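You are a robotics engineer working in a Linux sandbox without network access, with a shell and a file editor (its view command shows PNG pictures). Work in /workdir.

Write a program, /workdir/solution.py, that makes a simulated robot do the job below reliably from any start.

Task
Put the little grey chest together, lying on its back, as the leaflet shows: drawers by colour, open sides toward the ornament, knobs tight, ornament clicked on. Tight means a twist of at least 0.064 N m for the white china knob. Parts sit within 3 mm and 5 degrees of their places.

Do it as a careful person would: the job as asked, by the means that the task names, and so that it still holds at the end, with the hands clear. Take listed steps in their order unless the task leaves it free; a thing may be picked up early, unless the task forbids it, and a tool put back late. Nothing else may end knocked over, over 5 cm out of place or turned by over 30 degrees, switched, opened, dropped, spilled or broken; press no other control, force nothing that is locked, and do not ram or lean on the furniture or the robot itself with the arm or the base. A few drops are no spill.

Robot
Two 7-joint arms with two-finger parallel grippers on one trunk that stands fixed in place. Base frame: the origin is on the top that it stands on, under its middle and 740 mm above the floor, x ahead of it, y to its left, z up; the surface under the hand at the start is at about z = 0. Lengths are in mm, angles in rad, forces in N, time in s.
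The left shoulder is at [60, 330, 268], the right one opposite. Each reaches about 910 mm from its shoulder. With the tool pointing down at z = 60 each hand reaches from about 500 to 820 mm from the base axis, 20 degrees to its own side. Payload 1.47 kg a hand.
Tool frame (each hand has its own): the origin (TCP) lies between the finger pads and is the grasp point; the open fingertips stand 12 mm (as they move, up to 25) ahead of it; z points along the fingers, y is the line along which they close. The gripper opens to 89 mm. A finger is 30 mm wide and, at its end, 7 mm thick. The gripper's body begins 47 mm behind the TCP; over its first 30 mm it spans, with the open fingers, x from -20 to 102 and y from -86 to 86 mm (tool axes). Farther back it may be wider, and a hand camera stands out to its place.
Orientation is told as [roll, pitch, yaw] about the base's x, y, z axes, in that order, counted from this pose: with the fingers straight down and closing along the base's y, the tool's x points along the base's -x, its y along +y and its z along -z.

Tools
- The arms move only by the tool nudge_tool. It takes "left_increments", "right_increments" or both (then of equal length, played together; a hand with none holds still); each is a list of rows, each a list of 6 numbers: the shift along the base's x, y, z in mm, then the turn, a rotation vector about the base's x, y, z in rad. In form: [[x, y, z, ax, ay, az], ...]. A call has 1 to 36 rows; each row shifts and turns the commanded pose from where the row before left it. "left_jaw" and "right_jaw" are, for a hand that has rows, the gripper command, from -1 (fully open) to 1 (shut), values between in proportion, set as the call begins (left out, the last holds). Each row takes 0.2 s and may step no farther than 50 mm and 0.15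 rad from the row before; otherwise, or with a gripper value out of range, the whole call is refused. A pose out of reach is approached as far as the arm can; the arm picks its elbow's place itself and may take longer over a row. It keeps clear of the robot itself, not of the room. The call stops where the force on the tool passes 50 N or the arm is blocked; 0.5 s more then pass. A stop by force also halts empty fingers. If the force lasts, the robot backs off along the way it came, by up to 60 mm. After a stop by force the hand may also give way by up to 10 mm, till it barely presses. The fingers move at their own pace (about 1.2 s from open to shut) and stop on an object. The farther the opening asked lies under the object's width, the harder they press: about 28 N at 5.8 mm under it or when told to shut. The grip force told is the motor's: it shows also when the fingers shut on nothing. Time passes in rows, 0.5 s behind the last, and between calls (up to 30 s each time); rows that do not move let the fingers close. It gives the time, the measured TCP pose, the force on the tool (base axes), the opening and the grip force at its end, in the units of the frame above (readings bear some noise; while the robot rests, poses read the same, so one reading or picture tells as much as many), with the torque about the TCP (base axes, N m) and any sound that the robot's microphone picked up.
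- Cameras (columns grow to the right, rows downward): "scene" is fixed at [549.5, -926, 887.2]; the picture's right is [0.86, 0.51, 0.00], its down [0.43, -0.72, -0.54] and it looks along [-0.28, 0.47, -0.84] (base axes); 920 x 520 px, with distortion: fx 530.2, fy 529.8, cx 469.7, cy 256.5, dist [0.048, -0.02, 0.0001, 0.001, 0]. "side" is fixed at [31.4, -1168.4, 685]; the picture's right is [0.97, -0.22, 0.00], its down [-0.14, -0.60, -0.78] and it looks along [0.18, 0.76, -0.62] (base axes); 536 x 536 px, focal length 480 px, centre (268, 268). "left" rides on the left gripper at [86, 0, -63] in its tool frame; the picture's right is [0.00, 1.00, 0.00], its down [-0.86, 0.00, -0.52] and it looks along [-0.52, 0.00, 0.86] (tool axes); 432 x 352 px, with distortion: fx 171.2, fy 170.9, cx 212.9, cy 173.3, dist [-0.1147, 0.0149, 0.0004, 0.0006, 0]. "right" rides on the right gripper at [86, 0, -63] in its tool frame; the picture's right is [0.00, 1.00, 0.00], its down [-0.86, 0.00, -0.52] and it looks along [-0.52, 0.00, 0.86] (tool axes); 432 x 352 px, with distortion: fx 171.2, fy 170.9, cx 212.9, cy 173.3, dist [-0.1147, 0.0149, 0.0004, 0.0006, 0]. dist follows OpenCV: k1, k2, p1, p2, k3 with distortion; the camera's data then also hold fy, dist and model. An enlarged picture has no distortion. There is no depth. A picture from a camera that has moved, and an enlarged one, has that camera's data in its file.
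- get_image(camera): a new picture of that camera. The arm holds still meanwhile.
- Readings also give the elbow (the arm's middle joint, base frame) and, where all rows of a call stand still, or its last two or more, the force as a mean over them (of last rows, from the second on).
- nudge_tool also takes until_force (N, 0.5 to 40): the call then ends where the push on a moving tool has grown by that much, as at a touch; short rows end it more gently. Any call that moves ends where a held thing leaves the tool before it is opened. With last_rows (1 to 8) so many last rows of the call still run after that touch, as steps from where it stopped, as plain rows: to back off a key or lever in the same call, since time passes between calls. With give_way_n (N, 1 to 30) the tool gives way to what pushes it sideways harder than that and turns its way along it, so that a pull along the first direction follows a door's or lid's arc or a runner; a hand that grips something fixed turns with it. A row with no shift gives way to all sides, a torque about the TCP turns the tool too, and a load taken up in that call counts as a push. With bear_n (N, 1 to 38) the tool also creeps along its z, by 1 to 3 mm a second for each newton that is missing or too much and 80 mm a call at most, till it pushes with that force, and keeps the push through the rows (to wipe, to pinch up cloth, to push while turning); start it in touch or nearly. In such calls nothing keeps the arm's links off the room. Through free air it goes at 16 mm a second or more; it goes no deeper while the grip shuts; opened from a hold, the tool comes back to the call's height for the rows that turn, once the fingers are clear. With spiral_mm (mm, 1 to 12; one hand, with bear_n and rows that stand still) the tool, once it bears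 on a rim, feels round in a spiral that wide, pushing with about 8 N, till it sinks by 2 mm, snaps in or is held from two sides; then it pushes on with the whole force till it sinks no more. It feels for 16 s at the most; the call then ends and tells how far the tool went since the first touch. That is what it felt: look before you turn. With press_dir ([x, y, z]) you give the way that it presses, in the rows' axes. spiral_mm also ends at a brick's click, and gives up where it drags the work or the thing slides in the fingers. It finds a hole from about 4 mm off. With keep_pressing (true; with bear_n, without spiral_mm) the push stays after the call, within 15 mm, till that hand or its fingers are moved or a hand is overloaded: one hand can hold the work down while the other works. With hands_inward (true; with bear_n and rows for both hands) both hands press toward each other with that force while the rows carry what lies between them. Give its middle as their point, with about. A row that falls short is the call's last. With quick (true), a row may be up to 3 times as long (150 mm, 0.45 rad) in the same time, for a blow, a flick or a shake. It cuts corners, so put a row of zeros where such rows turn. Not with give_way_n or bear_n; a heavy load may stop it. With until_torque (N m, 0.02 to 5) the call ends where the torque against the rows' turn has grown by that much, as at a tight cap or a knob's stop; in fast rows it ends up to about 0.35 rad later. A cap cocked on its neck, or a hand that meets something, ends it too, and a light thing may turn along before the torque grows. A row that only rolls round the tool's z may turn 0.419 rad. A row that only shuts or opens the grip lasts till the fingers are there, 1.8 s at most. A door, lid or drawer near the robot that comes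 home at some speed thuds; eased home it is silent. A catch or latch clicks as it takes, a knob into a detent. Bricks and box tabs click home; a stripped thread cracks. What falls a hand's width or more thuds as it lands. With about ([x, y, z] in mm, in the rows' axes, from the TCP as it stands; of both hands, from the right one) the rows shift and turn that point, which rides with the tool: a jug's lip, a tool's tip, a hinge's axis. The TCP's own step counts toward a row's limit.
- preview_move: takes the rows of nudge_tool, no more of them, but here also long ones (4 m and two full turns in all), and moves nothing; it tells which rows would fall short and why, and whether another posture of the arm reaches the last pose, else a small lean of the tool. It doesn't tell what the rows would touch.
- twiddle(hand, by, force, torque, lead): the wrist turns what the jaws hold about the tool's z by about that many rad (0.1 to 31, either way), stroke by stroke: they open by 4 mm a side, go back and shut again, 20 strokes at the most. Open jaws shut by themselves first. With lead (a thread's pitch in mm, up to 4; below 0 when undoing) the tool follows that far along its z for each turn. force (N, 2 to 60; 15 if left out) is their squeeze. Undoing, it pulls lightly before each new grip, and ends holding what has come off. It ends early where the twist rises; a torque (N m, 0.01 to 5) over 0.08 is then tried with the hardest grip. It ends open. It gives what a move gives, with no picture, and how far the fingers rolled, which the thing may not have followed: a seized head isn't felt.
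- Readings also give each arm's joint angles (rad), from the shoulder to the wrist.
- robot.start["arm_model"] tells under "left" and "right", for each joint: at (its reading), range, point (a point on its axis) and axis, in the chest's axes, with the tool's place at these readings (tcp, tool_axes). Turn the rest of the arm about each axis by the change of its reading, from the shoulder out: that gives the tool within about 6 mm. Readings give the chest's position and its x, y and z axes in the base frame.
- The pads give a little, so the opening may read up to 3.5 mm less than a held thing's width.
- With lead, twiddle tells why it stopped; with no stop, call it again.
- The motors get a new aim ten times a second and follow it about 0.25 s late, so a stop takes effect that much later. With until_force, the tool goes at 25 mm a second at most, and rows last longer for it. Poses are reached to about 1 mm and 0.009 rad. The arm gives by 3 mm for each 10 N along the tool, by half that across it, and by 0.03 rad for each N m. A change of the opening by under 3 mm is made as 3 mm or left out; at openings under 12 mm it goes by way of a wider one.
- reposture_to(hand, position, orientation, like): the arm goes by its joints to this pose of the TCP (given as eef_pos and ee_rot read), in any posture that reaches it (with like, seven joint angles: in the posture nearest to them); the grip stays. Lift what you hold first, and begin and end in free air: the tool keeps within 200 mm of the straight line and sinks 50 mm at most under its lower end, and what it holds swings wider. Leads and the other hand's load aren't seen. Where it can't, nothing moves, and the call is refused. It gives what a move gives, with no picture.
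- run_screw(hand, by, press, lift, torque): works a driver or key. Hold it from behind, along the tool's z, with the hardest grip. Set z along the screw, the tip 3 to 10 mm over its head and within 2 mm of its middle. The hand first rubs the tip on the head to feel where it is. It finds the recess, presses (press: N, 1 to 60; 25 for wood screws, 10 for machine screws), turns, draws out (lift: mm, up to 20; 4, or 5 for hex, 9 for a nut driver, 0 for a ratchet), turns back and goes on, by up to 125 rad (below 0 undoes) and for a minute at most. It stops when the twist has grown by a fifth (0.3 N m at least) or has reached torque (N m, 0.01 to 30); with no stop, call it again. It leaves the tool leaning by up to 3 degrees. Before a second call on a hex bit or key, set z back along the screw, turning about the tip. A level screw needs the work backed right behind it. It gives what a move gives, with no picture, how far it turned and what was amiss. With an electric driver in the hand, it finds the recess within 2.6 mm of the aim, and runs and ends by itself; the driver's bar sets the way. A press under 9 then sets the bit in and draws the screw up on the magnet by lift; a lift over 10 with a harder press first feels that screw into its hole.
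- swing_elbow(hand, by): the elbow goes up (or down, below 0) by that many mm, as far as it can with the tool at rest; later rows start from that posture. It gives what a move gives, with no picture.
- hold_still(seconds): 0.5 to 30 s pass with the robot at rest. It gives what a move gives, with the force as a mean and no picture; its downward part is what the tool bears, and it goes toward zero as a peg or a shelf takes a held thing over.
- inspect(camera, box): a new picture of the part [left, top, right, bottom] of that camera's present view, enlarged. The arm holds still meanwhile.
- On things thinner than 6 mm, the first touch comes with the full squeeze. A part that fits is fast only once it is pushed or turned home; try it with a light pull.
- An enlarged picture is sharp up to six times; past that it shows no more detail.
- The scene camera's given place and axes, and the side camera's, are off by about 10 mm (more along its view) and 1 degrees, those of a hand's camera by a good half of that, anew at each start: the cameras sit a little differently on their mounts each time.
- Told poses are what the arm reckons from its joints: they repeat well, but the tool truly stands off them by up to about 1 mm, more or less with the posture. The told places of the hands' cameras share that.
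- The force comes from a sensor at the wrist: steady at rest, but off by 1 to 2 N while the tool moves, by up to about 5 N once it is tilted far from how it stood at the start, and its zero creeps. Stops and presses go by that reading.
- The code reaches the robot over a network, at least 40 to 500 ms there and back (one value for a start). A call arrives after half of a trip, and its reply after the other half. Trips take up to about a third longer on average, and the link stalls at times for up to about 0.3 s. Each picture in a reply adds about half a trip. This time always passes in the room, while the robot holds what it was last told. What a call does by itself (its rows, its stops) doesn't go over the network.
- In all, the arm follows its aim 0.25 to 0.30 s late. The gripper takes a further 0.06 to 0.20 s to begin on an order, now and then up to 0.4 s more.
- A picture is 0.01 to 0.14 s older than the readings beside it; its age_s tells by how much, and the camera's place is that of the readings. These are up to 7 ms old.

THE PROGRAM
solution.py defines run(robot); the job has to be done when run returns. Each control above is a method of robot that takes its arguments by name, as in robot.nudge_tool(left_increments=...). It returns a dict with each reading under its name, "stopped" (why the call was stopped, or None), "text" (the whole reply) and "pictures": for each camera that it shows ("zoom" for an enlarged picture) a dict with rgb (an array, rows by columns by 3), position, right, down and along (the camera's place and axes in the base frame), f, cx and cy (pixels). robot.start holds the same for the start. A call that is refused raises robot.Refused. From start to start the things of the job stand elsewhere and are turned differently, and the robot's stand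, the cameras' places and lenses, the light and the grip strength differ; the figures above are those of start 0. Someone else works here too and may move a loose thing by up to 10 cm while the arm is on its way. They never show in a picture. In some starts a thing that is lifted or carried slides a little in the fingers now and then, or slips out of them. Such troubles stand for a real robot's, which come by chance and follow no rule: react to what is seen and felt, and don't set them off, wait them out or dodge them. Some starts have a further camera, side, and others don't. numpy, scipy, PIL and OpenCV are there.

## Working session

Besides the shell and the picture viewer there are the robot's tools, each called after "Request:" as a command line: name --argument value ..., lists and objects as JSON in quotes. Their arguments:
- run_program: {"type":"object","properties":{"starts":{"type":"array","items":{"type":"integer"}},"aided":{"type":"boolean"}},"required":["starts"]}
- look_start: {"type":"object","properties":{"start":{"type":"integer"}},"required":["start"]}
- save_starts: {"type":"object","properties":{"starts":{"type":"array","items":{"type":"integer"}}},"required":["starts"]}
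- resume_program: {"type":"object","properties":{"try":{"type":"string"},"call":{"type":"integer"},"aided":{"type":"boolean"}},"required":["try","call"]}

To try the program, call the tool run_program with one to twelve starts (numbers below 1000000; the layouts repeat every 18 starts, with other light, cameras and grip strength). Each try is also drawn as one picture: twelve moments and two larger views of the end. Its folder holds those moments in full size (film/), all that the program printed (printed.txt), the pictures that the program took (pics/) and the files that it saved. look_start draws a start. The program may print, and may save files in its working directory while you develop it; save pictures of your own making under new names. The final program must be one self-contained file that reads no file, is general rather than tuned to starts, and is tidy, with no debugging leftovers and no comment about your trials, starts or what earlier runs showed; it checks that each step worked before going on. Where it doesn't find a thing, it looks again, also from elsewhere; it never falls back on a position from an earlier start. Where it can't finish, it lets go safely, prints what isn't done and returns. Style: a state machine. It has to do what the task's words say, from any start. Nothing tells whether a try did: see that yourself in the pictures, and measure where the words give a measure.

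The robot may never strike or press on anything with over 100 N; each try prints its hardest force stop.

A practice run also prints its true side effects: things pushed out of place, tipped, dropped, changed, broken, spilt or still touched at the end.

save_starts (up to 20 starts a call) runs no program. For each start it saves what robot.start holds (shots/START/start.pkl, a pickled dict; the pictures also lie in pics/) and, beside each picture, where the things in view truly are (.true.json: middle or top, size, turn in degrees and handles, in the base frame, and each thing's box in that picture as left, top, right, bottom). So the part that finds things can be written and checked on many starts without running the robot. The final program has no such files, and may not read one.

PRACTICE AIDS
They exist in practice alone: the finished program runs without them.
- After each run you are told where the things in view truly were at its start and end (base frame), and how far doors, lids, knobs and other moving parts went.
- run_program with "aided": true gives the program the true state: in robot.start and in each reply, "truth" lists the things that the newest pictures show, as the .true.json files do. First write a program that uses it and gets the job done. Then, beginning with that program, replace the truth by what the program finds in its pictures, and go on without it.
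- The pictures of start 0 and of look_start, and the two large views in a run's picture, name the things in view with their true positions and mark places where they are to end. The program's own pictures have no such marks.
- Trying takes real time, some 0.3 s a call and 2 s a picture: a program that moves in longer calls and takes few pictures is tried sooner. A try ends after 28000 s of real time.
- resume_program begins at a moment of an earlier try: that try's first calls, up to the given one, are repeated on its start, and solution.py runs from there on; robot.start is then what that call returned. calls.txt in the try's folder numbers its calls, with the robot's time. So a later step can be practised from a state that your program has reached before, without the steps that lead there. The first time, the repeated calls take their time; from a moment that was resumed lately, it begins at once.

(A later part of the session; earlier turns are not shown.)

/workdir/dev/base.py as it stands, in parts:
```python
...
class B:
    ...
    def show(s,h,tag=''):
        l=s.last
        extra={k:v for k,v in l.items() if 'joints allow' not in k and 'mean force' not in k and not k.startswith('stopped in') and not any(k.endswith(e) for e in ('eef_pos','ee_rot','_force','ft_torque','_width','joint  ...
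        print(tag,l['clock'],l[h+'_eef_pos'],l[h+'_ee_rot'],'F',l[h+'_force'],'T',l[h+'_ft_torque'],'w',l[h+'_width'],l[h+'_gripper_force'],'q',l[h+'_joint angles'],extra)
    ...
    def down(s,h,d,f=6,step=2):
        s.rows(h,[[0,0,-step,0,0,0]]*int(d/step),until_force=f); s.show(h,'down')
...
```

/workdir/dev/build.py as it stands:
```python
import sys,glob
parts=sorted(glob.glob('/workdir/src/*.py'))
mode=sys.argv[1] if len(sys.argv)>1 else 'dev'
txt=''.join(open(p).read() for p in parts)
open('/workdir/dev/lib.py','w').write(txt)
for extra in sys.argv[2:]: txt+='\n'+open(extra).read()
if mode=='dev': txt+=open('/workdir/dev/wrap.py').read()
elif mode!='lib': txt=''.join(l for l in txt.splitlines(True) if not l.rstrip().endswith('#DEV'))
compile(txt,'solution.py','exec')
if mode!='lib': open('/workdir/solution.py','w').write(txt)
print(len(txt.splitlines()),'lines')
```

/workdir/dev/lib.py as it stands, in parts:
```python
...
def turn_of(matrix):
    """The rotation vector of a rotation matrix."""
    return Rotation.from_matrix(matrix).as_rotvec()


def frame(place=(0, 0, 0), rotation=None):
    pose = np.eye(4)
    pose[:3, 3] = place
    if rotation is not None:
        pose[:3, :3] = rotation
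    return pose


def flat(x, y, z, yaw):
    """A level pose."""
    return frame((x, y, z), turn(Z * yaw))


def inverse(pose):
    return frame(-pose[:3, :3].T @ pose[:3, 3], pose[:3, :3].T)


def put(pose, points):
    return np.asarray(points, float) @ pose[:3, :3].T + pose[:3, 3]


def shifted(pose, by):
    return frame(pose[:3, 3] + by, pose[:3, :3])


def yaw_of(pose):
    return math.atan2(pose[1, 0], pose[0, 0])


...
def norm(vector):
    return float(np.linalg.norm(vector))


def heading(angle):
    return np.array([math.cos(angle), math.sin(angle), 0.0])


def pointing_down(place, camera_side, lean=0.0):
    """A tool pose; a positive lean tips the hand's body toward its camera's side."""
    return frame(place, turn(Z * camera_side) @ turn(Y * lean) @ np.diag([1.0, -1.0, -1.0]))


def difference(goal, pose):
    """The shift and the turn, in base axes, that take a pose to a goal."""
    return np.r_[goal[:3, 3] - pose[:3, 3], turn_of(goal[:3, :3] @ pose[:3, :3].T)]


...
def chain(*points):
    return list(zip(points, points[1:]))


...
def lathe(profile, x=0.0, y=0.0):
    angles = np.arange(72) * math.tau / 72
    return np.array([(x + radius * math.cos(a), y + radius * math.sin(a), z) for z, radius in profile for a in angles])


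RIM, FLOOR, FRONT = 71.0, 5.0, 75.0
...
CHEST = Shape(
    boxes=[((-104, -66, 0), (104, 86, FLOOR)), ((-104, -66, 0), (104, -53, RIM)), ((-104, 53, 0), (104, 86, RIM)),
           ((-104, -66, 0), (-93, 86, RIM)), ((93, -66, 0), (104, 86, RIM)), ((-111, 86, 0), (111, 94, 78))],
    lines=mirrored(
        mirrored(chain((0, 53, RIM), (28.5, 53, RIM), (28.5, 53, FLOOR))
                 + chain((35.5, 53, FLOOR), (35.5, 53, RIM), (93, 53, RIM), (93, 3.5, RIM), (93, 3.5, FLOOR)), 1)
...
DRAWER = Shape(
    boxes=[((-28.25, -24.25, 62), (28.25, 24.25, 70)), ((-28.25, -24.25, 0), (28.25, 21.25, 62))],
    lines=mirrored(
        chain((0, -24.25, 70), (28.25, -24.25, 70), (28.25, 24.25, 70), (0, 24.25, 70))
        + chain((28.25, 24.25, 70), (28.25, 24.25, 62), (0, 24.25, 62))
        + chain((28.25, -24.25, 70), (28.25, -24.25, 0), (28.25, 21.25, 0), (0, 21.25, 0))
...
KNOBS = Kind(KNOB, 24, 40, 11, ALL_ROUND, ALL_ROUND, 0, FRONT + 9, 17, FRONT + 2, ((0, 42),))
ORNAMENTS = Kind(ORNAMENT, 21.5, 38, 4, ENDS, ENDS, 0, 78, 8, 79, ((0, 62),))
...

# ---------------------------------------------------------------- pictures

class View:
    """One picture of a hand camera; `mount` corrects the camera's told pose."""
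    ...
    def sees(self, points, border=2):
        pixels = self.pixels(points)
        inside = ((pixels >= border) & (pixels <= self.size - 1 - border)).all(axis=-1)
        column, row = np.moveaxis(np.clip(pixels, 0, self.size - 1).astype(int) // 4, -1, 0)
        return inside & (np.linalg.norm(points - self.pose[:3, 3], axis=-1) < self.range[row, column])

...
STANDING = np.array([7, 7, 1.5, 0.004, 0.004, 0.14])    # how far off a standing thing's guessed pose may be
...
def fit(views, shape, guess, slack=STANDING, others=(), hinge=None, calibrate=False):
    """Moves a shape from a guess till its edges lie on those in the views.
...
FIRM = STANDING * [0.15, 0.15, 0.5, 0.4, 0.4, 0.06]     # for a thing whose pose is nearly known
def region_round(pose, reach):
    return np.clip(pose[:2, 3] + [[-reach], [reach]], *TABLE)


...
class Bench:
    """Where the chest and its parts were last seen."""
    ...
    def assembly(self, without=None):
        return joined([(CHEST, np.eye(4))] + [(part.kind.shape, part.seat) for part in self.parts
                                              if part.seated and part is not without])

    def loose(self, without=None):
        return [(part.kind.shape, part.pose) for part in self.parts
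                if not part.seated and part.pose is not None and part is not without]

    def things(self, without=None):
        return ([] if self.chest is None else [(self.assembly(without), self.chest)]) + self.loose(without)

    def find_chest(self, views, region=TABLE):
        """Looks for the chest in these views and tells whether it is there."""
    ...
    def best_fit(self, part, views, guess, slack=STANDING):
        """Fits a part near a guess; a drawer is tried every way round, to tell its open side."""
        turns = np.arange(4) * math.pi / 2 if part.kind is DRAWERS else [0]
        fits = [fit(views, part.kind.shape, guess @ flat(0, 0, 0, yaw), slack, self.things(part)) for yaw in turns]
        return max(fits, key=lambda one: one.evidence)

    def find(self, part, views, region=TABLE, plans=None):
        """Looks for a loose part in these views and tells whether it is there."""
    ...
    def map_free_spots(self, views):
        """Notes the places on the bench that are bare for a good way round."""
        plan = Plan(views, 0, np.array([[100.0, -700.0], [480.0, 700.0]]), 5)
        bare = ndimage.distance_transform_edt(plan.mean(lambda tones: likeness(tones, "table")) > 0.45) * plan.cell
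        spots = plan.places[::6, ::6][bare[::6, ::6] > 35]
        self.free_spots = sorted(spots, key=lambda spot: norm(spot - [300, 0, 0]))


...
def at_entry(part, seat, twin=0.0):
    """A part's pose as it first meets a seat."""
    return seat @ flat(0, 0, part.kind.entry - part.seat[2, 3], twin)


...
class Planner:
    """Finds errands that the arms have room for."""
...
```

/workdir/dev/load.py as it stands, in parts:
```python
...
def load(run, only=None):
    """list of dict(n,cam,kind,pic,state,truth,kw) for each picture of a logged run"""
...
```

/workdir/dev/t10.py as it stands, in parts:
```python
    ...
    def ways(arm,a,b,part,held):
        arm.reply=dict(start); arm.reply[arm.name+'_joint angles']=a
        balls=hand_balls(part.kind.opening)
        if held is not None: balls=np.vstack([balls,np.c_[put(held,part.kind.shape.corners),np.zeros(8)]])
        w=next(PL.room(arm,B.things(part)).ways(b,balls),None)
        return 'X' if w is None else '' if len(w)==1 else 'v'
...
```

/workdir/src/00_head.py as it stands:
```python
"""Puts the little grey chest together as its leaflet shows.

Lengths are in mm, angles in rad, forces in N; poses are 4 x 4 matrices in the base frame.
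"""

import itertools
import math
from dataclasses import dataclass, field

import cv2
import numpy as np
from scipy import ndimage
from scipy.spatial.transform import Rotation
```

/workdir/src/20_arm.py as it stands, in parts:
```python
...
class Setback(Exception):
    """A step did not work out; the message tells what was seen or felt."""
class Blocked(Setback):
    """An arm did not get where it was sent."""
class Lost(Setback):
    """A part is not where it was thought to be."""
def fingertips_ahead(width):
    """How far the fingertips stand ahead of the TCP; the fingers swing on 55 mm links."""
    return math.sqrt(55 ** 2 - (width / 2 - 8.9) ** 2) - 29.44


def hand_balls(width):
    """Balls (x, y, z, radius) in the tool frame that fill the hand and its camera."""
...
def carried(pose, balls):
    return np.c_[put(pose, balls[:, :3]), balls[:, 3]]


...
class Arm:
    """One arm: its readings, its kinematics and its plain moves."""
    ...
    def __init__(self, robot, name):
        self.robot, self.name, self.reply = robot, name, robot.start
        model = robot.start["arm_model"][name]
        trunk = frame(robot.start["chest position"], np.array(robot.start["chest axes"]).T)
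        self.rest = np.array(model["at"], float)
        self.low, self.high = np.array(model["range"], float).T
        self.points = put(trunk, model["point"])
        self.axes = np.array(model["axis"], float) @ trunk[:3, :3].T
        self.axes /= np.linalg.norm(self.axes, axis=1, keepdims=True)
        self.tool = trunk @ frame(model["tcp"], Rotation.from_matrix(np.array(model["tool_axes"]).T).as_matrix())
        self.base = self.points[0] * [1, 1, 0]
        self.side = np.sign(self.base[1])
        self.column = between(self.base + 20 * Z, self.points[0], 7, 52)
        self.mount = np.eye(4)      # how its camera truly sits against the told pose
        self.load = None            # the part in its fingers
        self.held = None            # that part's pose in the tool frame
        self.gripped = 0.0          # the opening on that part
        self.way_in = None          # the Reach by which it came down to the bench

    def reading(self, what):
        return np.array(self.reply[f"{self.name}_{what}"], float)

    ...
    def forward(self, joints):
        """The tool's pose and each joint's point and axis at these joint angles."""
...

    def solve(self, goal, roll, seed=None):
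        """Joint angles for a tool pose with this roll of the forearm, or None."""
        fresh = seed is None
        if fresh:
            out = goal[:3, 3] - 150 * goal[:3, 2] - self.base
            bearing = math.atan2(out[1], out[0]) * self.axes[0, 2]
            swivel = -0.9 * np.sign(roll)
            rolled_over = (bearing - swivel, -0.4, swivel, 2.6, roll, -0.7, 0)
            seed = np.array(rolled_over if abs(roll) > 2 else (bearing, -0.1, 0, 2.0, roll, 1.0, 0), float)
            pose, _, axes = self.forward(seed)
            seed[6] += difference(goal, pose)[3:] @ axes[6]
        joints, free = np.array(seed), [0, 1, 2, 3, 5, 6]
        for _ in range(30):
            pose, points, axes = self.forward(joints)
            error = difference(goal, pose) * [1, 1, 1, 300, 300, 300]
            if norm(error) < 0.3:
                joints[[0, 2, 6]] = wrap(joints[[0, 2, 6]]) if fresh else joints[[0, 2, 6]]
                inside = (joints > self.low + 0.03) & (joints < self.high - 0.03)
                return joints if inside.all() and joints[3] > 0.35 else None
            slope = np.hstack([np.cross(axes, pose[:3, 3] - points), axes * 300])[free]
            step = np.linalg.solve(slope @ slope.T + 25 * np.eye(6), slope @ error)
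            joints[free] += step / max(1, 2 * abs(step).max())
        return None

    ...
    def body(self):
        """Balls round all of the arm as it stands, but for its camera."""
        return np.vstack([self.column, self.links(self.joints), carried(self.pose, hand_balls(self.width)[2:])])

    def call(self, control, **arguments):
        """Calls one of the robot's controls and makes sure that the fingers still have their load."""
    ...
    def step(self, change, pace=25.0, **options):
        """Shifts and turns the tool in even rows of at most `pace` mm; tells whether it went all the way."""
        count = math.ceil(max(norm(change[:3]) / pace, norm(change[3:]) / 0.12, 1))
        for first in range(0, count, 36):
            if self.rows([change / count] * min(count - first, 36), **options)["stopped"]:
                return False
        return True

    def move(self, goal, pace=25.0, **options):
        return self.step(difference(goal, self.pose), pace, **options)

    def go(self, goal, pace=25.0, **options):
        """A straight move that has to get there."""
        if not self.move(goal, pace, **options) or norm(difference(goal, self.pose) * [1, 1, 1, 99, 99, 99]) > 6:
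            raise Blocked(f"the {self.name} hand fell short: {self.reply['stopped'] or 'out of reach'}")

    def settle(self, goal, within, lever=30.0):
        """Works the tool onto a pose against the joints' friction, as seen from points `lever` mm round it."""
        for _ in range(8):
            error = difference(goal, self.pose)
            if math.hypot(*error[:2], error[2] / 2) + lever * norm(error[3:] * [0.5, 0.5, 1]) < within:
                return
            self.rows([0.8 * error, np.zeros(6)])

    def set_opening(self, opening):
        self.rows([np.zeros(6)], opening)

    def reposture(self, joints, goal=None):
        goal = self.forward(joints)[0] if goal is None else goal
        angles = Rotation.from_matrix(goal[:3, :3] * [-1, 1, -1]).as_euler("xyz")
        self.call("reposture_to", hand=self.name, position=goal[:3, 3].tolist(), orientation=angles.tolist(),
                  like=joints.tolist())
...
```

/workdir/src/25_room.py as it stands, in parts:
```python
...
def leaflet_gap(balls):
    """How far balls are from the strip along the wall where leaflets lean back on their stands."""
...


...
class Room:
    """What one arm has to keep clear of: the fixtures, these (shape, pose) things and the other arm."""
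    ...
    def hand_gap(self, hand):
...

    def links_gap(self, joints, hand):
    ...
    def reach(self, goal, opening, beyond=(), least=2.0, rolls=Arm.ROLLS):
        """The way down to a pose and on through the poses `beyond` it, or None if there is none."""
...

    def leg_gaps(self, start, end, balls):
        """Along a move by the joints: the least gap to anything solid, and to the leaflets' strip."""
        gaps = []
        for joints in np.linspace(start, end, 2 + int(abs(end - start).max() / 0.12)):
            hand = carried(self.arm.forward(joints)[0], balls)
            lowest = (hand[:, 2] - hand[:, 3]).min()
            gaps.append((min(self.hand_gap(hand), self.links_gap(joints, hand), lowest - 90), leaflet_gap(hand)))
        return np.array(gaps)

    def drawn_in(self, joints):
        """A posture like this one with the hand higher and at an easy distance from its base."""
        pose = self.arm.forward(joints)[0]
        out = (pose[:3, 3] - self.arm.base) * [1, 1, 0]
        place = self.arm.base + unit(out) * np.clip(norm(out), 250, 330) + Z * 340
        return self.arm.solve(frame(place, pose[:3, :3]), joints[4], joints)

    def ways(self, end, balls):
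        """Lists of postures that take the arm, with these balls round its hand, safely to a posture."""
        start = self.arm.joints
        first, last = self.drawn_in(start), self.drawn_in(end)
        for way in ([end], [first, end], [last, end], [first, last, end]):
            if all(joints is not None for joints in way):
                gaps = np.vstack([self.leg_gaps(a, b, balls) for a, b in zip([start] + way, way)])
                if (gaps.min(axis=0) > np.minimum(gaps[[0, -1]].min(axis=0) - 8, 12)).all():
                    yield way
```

```bash
cd /workdir; python - <<'E'
p='src/25_room.py'; s=open(p).read()
a=s.index('    def ways(self')
s=s[:a]+'''    def ways(self, end, balls):
        """Lists of postures that take the arm, with these balls round its hand, safely to a posture."""
        start = self.arm.joints
        first, last = self.drawn_in(start), self.drawn_in(end)
        least = np.minimum(np.minimum(self.gaps(start, balls), self.gaps(end, balls)) - 8, 12)
        chance = np.random.default_rng(0)
        detours = ([(start + end) / 2 + chance.normal(0, 0.25 + k / 500, 7)] for k in range(300))
        for way in itertools.chain([[], [first], [last], [first, last]], detours):
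            if all(joints is not None and self.arm.within_range(joints) for joints in way):
                postures = [joints for a, b in zip([start] + way, way + [end])
                            for joints in np.linspace(a, b, 2 + int(abs(b - a).max() / 0.12))]
                if all((self.gaps(joints, balls) > least).all() for joints in chance.permutation(postures)):
                    yield way + [end]
'''
a=s.index('    def leg_gaps'); b=s.index('    def drawn_in')
s=s[:a]+'''    def gaps(self, joints, balls):
        """In a posture for crossing: the gap to anything solid, and that to the leaflets' strip."""
        hand = carried(self.arm.forward(joints)[0], balls)
        lowest = (hand[:, 2] - hand[:, 3]).min()
        return np.array([min(self.hand_gap(hand), self.links_gap(joints, hand), lowest - 90), leaflet_gap(hand)])

'''+s[b:]
open(p,'w').write(s)
p='src/20_arm.py'; s=open(p).read()
s=s.replace('''                inside = (joints > self.low + 0.03) & (joints < self.high - 0.03)
                return joints if inside.all() and joints[3] > 0.35 else None
''','''                return joints if self.within_range(joints) else None
''').replace('''    def solve(self''','''    def within_range(self, joints):
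        return (joints > self.low + 0.03).all() and (joints < self.high - 0.03).all() and joints[3] > 0.35

    def solve(self''')
open(p,'w').write(s)
p='src/00_head.py'; s=open(p).read()
s=s.replace('from dataclasses import dataclass, field\n','from dataclasses import dataclass, field\nfrom enum import Enum, auto\n')
open(p,'w').write(s)
E
cat > src/60_job.py <<'E'


# ---------------------------------------------------------------- the job

# From where a hand looks over its half of the bench: x, distance from the middle, side of its camera.
SURVEY = [(240, 580, math.pi), (380, 700, 0), (380, 380, 0), (380, 90, 0), (250, 130, math.pi)]
IN_HAND = np.array([0.6, 0.4, 2.5, 0.004, 0.04, 0.003])     # how a part may sit off its place in the fingers
TIGHT = 0.12        # N m, well over the 0.064 that is asked
SNAP_FORCE = 34.0


class State(Enum):
    SURVEY = auto()
    NEXT = auto()
    SEARCH = auto()
    PICK = auto()
    SET_ASIDE = auto()
    AIM = auto()
    INSERT = auto()
    TIGHTEN = auto()
    CLICK = auto()
    CHECK = auto()
    RECOVER = auto()
    FINISH = auto()
    STOP = auto()


class Job:
    """The state machine: each state is the method of its name and returns the next state."""

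    def __init__(self, robot):
        self.robot = robot
        self.arms = [Arm(robot, name) for name in ("left", "right")]
        self.bench = Bench()
        self.planner = Planner(self.arms, self.bench)
        self.part = self.errand = self.arm = self.trouble = None
        self.seat = None    # the part's seat as last sighted from the working hand

    def run(self):
        state = State.SURVEY
        while state is not State.STOP:
            print(f"[{max(a.reply['clock'] for a in self.arms):.0f}] {state.name}", self.part.name if self.part else "")  #DEV
            try:
                state = getattr(self, state.name.lower())()
            except (Setback, self.robot.Refused) as trouble:
                print(f"{state.name.lower()}: {trouble}")
                self.trouble = trouble
                state = State.STOP if state is State.FINISH else State.RECOVER
        missing = [part.name for part in self.bench.parts if not part.done]
        print("Not done: " + ", ".join(missing) if missing else "The chest is put together.")

    # ---- looking and crossing

    def look(self, arm, points=None):
        """A picture from a hand's camera; with points, an enlarged one of the part that shows them."""
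        balls = np.vstack([each.body() for each in self.arms])
        if points is None:
            arm.view = View(self.robot.get_image(camera=arm.name)["pictures"][arm.name], arm.mount, balls)
            return arm.view
        pixels = arm.view.pixels(points)
        half = arm.view.size / 2 * np.clip((np.ptp(pixels, axis=0) / arm.view.size).max(), 0.18, 0.8)
        middle = np.clip((pixels.min(axis=0) + pixels.max(axis=0)) / 2, half, arm.view.size - half)
        box = np.rint(np.r_[middle - half, middle + half]).astype(int).tolist()
        return View(self.robot.inspect(camera=arm.name, box=box)["pictures"]["zoom"], arm.mount, balls)

    def rise(self, arm):
        """Takes a hand back up the way it came down."""
        reach, arm.way_in = arm.way_in, None
        if reach:
            sunk = put(inverse(reach.near), arm.pose[:3, 3])[2]
            if sunk > 5:
                arm.go(arm.pose @ frame(-Z * sunk), 14)
            if norm(reach.high[:3, 3] - arm.pose[:3, 3]) > 8:
                arm.go(frame(reach.high[:3, 3], arm.pose[:3, :3]))

    def cross(self, arm, joints, goal=None):
        """Brings an arm to a posture high above the bench."""
        self.rise(arm)
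        other = self.planner.other(arm)
        balls = hand_balls(arm.width)
        if arm.load:
            balls = np.vstack([balls, np.c_[put(arm.held, arm.load.kind.shape.corners), np.full(8, 5)]])
        room = Room(arm, other, other.joints, self.bench.things(arm.load))
        for _ in range(3):
            for way in itertools.islice(room.ways(joints, balls), _, _ + 1):
                try:
                    for posture in way:
                        arm.reposture(posture, goal if posture is joints else None)
                    return
                except self.robot.Refused as refusal:
                    print("   refused", refusal)  #DEV
                    self.trouble = refusal
        raise Blocked(f"the {arm.name} arm finds no way across")

    def park(self, arm):
        if abs(arm.joints - self.planner.parked[arm]).max() > 0.3:
            self.cross(arm, self.planner.parked[arm])

    def come_near(self, reach):
        """Brings a hand down to where it stands off from a pose."""
        arm = reach.arm
        self.park(self.planner.other(arm))
        try:
            self.cross(arm, reach.joints, reach.high)
            rows = [difference(b, a).tolist() for a, b in ((arm.pose, reach.near), (reach.near, reach.goal))]
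            preview = self.robot.preview_move(**{f"{arm.name}_increments": rows})
            if preview.get(f"{arm.name} hand would fall short"):
                raise Blocked(preview["text"])
            arm.way_in = reach
            if norm(difference(reach.near, arm.pose)) > 3:
                arm.go(reach.near)
        except Blocked:
            self.planner.failed.append(reach)
            raise

    def look_from(self, arm, pose):
        """A picture with the tool in this pose, or None if the arm has no room for that."""
        joints = next((joints for joints in (arm.solve(pose, roll) for roll in Arm.ROLLS[:3])
                       if joints is not None), None)
        if joints is None or (self.planner.room(arm, self.bench.things()).gaps(joints, hand_balls(89)) < 15).any():
            return None
        self.park(self.planner.other(arm))
        self.cross(arm, joints, pose)
        return self.look(arm)

    # ---- states

    def survey(self):
        """Looks over the bench, fits the cameras to the chest and finds the parts."""
        for arm in self.arms:
            x, y, _ = arm.pose[:3, 3]
            arm.go(frame((min(x, 400), y, 340), arm.pose[:3, :3]), 40)
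        for arm in sorted(self.arms, key=lambda arm: arm.side * arm.pose[1, 3]):
            self.park(arm)
        views = {}
        for arm in self.arms:
            looks = (self.look_from(arm, pointing_down((x, y * arm.side, 330), side)) for x, y, side in SURVEY)
            views[arm] = [view for view in looks if view]
        everything = sum(views.values(), [])
        if not self.bench.find_chest(everything):
            raise Setback("the chest is not in sight")
        nearer, farther = sorted(self.arms, key=lambda arm: norm(arm.base - self.bench.chest[:3, 3]))
        self.calibrate(nearer, views[nearer], STANDING * [1, 1, 0.3, 0.3, 0.3, 1])
        self.calibrate(farther, views[farther], np.array([0.6, 0.6, 0.5, 0.002, 0.002, 0.003]))
        plans = {}
        for part in self.bench.parts:
            self.bench.find(part, everything, plans=plans)
        self.bench.map_free_spots(everything)
        return State.NEXT

    def calibrate(self, arm, survey_views, slack):
        """Finds how a camera truly sits on its hand, from pictures of the chest taken all round it."""
        middle, views = put(self.bench.chest, Z * RIM), []
        toward = math.atan2(*(middle - arm.base)[1::-1])
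        for side in toward + np.array([0.0, 1.5, 3.0, -1.5]):
            for lean, back in itertools.product((0, 0.3), (0, 70, 140, 210)):
                pose = shifted(pointing_down(middle, side, lean) @ frame(-Z * 135), -back * heading(toward))
                pose[:3, 3] += 25 * heading(side) + 20 * Z * (back > 0)
                view = self.look_from(arm, pose)
                if view:
                    views.append(view)
                    break
        views += [view for view in survey_views if view.sees(put(self.bench.chest, CHEST.corners)).sum() >= 6]
        result = fit(views, CHEST, self.bench.chest, slack, calibrate=True)
        print("   mount", arm.name, len(views), round(result.support, 2), round(result.worst, 2), result.mount[:3, 3].round(2), (1e3 * turn_of(result.mount[:3, :3])).round(1), result.pose[:3, 3].round(2))  #DEV
        if result.support < 0.6:
            raise Setback(f"the {arm.name} camera's pictures of the chest do not agree")
        arm.mount = result.mount
        self.bench.chest = flat(*result.pose[:2, 3], 0, yaw_of(result.pose))
        for view in survey_views:
            view.mount = arm.mount

    def next(self):
        self.part = next((part for part in self.bench.parts if not part.done), None)
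        if self.part is None:
            return State.FINISH
        return State.SEARCH if self.part.pose is None else State.PICK

    def search(self):
        """Looks for the part round where it was last seen, then over all of the bench."""
        part, views = self.part, []
        last = self.bench.chest[:3, 3] if part.pose is None else part.pose[:3, 3]
        part.pose = None
        stations = [(arm, pointing_down((x, y * arm.side, 330), side)) for arm in self.arms for x, y, side in SURVEY]
        for arm, pose in sorted(stations, key=lambda station: norm(station[1][:3, 3] - last)):
            view = self.look_from(arm, pose)
            views += [view] if view else []
            if len(views) in (3, len(stations)) and self.bench.find(part, views):
                return State.PICK
        raise Lost(f"the {part.name} is not in sight")

    def pick(self):
        """Looks at the part from close by, closes the fingers on it and lifts it."""
        part, kind = self.part, self.part.kind
        errand = self.errand = self.planner.errand(part)
        arm = self.arm = errand.pick.arm
        print("   errand", arm.name, errand.pick.joints.round(2), round(errand.pick.merit), round(errand.place.merit), errand.aside is not None)  #DEV
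        self.rise(arm)
        arm.set_opening(kind.opening)
        self.come_near(errand.pick)
        views = [self.look(arm)]
        seen = self.bench.best_fit(part, views, part.pose, STANDING * [1, 1, 0.3, 1, 1, 1])
        print("   seen", round(seen.support, 2), seen.count, difference(seen.pose, part.pose).round(3))  #DEV
        if seen.support < 0.5:
            if not self.bench.find(part, views, region_round(part.pose, 190)):
                raise Lost(f"the {part.name} is not where it was")
            return State.PICK
        views.append(self.look(arm, put(seen.pose, kind.shape.corners * 1.3)))
        seen = fit(views, kind.shape, seen.pose, FIRM, self.bench.things(part))
        moved = difference(seen.pose, part.pose)
        part.pose = flat(*seen.pose[:2, 3], kind.stands, yaw_of(part.pose if kind is KNOBS else seen.pose))
        if norm(moved[:3]) > 15 or abs(moved[5]) > 0.3:
            return State.PICK
        goal = part.pose @ errand.grip
        arm.go(goal @ frame(-Z * 35), 12, until_force=15)
        arm.settle(goal @ frame(-Z * 35), 0.8)
        arm.go(goal, 4, until_force=6)
        arm.settle(goal, 0.4)
        arm.set_opening(0)
        print("   grip", arm.width, round(seen.support, 2), (inverse(goal) @ arm.pose)[:3, 3].round(2), arm.reading("force"))  #DEV
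        if abs(arm.width - kind.width) > 2.5:
            raise Lost(f"the fingers closed to {arm.width:.0f} mm, not on the {part.name}")
        off = put(inverse(errand.grip), Z * (kind.tips + 6))
        arm.held = inverse(errand.grip)
        arm.held[[0, 2], 3] += (put(inverse(arm.pose) @ part.pose, Z * (kind.tips + 6)) - off)[[0, 2]]
        arm.load, arm.gripped = part, arm.width
        self.rise(arm)
        return State.AIM if errand.aside is None else State.SET_ASIDE

    def set_aside(self):
        """Stands the part on a free spot, to be taken again."""
        arm, part = self.arm, self.part
        self.come_near(self.errand.place)
        goal = self.errand.aside @ inverse(arm.held)
        arm.go(shifted(goal, 12 * Z), 6, until_force=8)
        arm.move(shifted(goal, -3 * Z), 0.7, until_force=3)
        part.pose, arm.load = self.errand.aside, None
        arm.set_opening(part.kind.opening)
        return State.PICK

    def sight_chest(self, views, slack):
        """Fits the chest with what is in it to these views."""
        held = [(self.part.kind.shape, self.arm.pose @ self.arm.held)] if self.arm.load else []
        return fit(views, self.bench.assembly(self.part), self.bench.chest, slack, held + self.bench.loose(self.part))

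    def aim(self):
        """Holds the part over its seat and measures both in the same pictures."""
        arm, part, kind, bench = self.arm, self.part, self.part.kind, self.bench
        self.come_near(self.errand.place)
        views = [self.look(arm)]
        chest = self.sight_chest(views, STANDING * [1, 1, 0.5, 0.5, 0.5, 0.4])
        print("   chest", round(chest.support, 2), chest.count, difference(chest.pose, bench.chest).round(3))  #DEV
        if chest.support < 0.5:
            raise Setback("the chest is not where it was")
        bench.chest = flat(*chest.pose[:2, 3], 0, yaw_of(chest.pose))
        self.seat = bench.chest @ part.seat
        for _ in range(3):
            hover = shifted(self.entry_pose(), Z * kind.hover)
            arm.go(hover, 12, until_force=10)
            arm.settle(hover, 0.8, kind.shape.high[0])
            self.measure()
            change = difference(shifted(self.entry_pose(), Z * kind.hover), arm.pose)
            if norm(change * [1, 1, 0.5, 70, 70, 70]) < 2.5:
                return State.INSERT
        raise Setback(f"the {part.name} does not stay still in the fingers")

    def entry_pose(self):
        """The tool's pose at which the held part meets its seat."""
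        return at_entry(self.part, self.seat, self.errand.twin) @ inverse(self.arm.held)

    def measure(self):
        """Finds how the part sits in the fingers and where its seat is, from the hand as it stands."""
        arm, part, kind, bench = self.arm, self.part, self.part.kind, self.bench
        views, pose = [self.look(arm)], arm.pose @ arm.held
        for x, radius in kind.sights:
            window = put(pose, lathe([(-kind.hover, radius), (min(kind.shape.high[2], 30), 0.7 * radius)], x))
            views.append(self.look(arm, window))
        held = fit(views, kind.shape, pose, IN_HAND, hinge=arm.pose @ frame(Z * (fingertips_ahead(arm.width) - 6)))
        print("   held", round(held.support, 2), held.count, difference(inverse(arm.pose) @ held.pose, arm.held).round(3))  #DEV
        if held.support < 0.35:
            raise Setback(f"the {part.name} cannot be made out in the fingers")
        arm.held = inverse(arm.pose) @ held.pose
        chest = self.sight_chest(views, FIRM)
        print("   chest", round(chest.support, 2), chest.count, difference(chest.pose, bench.chest).round(3))  #DEV
        if chest.support < 0.45:
            raise Setback("the chest is not where it was")
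        self.seat = chest.pose @ part.seat
        if kind is KNOBS:
            drawer = fit(views, DRAWER, self.seat @ frame(-Z * 70), np.array([0.8, 0.8, 0.2, 0.001, 0.001, 0.015]),
                         [(kind.shape, held.pose), (bench.assembly(), chest.pose)])
            print("   drawer", round(drawer.support, 2), drawer.count, difference(drawer.pose @ frame(Z * 70), self.seat).round(3))  #DEV
            self.seat[:3, 3] = put(drawer.pose, Z * 70)
        self.seat = flat(*self.seat[:3, 3], yaw_of(self.seat))
        bench.chest = flat(*chest.pose[:2, 3], 0, yaw_of(chest.pose))

    def foot_height(self):
        """The height of the held part's foot in the chest's frame."""
        return (self.arm.pose @ self.arm.held)[2, 3] - self.seat[2, 3] + self.part.seat[2, 3]

    def insert(self):
        """Lowers the part into its seat, feeling for the way in where it catches, and lets go."""
        arm, part, kind = self.arm, self.part, self.part.kind
        entry = self.entry_pose()
        arm.move(shifted(entry, 2.5 * Z), 4)
        arm.settle(shifted(entry, 2.0 * Z), 0.25, kind.shape.high[0])
        print("   aimed", difference(entry, arm.pose).round(3), arm.reading("force"))  #DEV
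        lowest_tip = put(entry, [(x, 0, fingertips_ahead(arm.width)) for x in (-15, 15)])[:, 2].min()
        way = min(lowest_tip - (self.seat[2, 3] - part.seat[2, 3]) - kind.floor, kind.entry - part.seat[2, 3] + 2)
        enough = {KNOBS: 2.2, ORNAMENTS: 2.0}.get(kind, 38)
        arm.move(shifted(entry, -min(way, 6) * Z), 0.4, until_force=4)
        print("   first", round(self.foot_height(), 2), difference(entry, arm.pose).round(3), arm.reading("force"), arm.reading("ft_torque"), arm.reply["stopped"])  #DEV
        for _ in range(3):
            if not arm.reply["stopped"] and way > 6:
                arm.step(np.r_[0, 0, entry[2, 3] - way - arm.pose[2, 3], 0, 0, 0], 2, until_force=9)
                print("   down", round(self.foot_height(), 2), difference(entry, arm.pose).round(3), arm.reading("force"), arm.reply["stopped"])  #DEV
            if self.foot_height() < kind.entry - enough:
                break
            arm.rows([np.zeros(6)] * 2, bear_n=8, spiral_mm=3)
            print("   spiral", round(self.foot_height(), 2), difference(entry, arm.pose).round(3), arm.reply["text"][:300])  #DEV
            if self.foot_height() < kind.entry - enough:
                break
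        else:
            raise Setback(f"the {part.name} does not go in")
        part.seated, arm.load = True, None
        if kind is KNOBS:
            return State.TIGHTEN
        if arm.pose[2, 3] < entry[2, 3] - way - 0.7:
            arm.step(np.r_[0, 0, entry[2, 3] - way - arm.pose[2, 3], 0, 0, 0], 2)
        arm.set_opening(kind.width + 10)
        return State.CLICK if kind is ORNAMENTS else State.CHECK

    def tighten(self):
        """Screws the knob down till the wrist feels it tight."""
        arm = self.arm
        for _ in range(5):
            reply = arm.call("twiddle", hand=arm.name, by=20, lead=1, torque=TIGHT)
            print("   twiddle", round(self.foot_height(), 2), reply.get("fingers rolled"), reply.get("strokes"), reply["stopped"])  #DEV
            if reply["stopped"]:
                return State.CHECK
        raise Setback(f"the {self.part.name} does not come tight")

    def push_down(self, height, force):
        """Pushes on the part's middle, whose top is at about this height, with the shut fingertips."""
        arm = self.arm
        pose = frame(self.seat[:3, 3] * [1, 1, 0] + Z * (height + fingertips_ahead(0)), self.errand.place.goal[:3, :3])
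        arm.go(shifted(pose, 12 * Z), 10)
        arm.set_opening(0)
        arm.move(shifted(pose, -30 * Z), 1.0, until_force=4)
        reply = arm.rows([np.zeros(6)] * 8, bear_n=force)
        print("   push", round(arm.pose[2, 3] - fingertips_ahead(0), 2), arm.reading("force"), reply["text"][:200])  #DEV
        arm.go(shifted(pose, 12 * Z), 10)
        return reply

    def click(self):
        """Presses the ornament onto its pegs till it snaps."""
        reply = self.push_down(self.foot_height() + 14, SNAP_FORCE)
        if "snap" not in reply["text"]:
            raise Setback("the ornament did not click")
        return State.CHECK

    def check(self):
        """Looks whether the part sits in its seat."""
        arm, part, kind = self.arm, self.part, self.part.kind
        arm.go(frame(self.seat[:3, 3] * [1, 1, 0] + Z * 155, arm.pose[:3, :3]), 12)
        views = [self.look(arm)]
        chest = self.sight_chest(views, FIRM)
        seat = chest.pose @ part.seat
        top = put(seat, kind.shape.corners[1::2] * [1, 1, 1] + np.sign(kind.shape.corners[1::2]) * [15, 15, 0])
        views.append(self.look(arm, top))
        seen = fit(views, kind.shape, seat, np.array([0.7, 0.7, 5, 0.01, 0.01, 0.01]),
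                   [(self.bench.assembly(part), chest.pose)])
        print("   check", round(chest.support, 2), round(seen.support, 2), seen.count, difference(inverse(seat) @ seen.pose, np.eye(4)).round(3))  #DEV
        part.done = True
        return State.NEXT

    def recover(self):
        part = self.part
        if part is None or part.seated or part.setbacks >= 3 or any(arm.load for arm in self.arms):
            return State.FINISH
        part.setbacks += 1
        for arm in self.arms:
            if arm.way_in:
                arm.set_opening(part.kind.opening)
                self.rise(arm)
        return State.SEARCH if isinstance(self.trouble, Lost) else State.NEXT

    def finish(self):
        for arm in self.arms:
            self.park(arm)
        return State.STOP


def run(robot):
    Job(robot).run()
E
python - <<'E'
p='/workdir/src/20_arm.py'; s=open(p).read()
s=s.replace('''        self.load = None ''','''        self.view = None            # its camera's last whole picture
        self.load = None ''')
open(p,'w').write(s)
E
python dev/build.py dev; cd dev; export OMP_NUM_THREADS=1 OPENBLAS_NUM_THREADS=1; (python t10.py 0 > /tmp/a0 & python t10.py 1 > /tmp/a1; wait); cat /tmp/a0 /tmp/a1 | grep -o '[^ ]*X[^ ]*\| t[0-9]*$' | tr '\n' ' '; grep -h -o '"preview_move".\{0,700\}' ../runs/*/log.jsonl | head -2; python - <<'E'
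import pickle,glob
for f in sorted(glob.glob('../runs/*/printed.txt'))[:13]:
    for l in open(f):
        if 'fall short' in l: print(f,l[:300]); break
E
```

```text
1458 lines
 t4  t6  t5  t4  t6  t7  t7  t5  t3  t5  t6 r26'/28XX  t7  t5  t6  t5  t7  t6  t5 ../runs/002_start6/printed.txt {'stopped': None, 'text': 'left hand would fall short: row 1, 2 (row 1: the arm is stretched; short by 299.0 mm and 0.0 rad; no clear posture reaches the last pose from here)', 'left hand would fall short': 'row 1, 2 (row 1: the arm is stretched; short by 299.0 mm and 0.0 rad; no clear posture reach
../runs/004_start0/printed.txt 15 0 0 100 right hand would fall short: row 3, 4 (row 3: the arm would meet the robot's body; short by 79.0 mm and 0.0 rad; no clear posture reaches the last pose from here)
```

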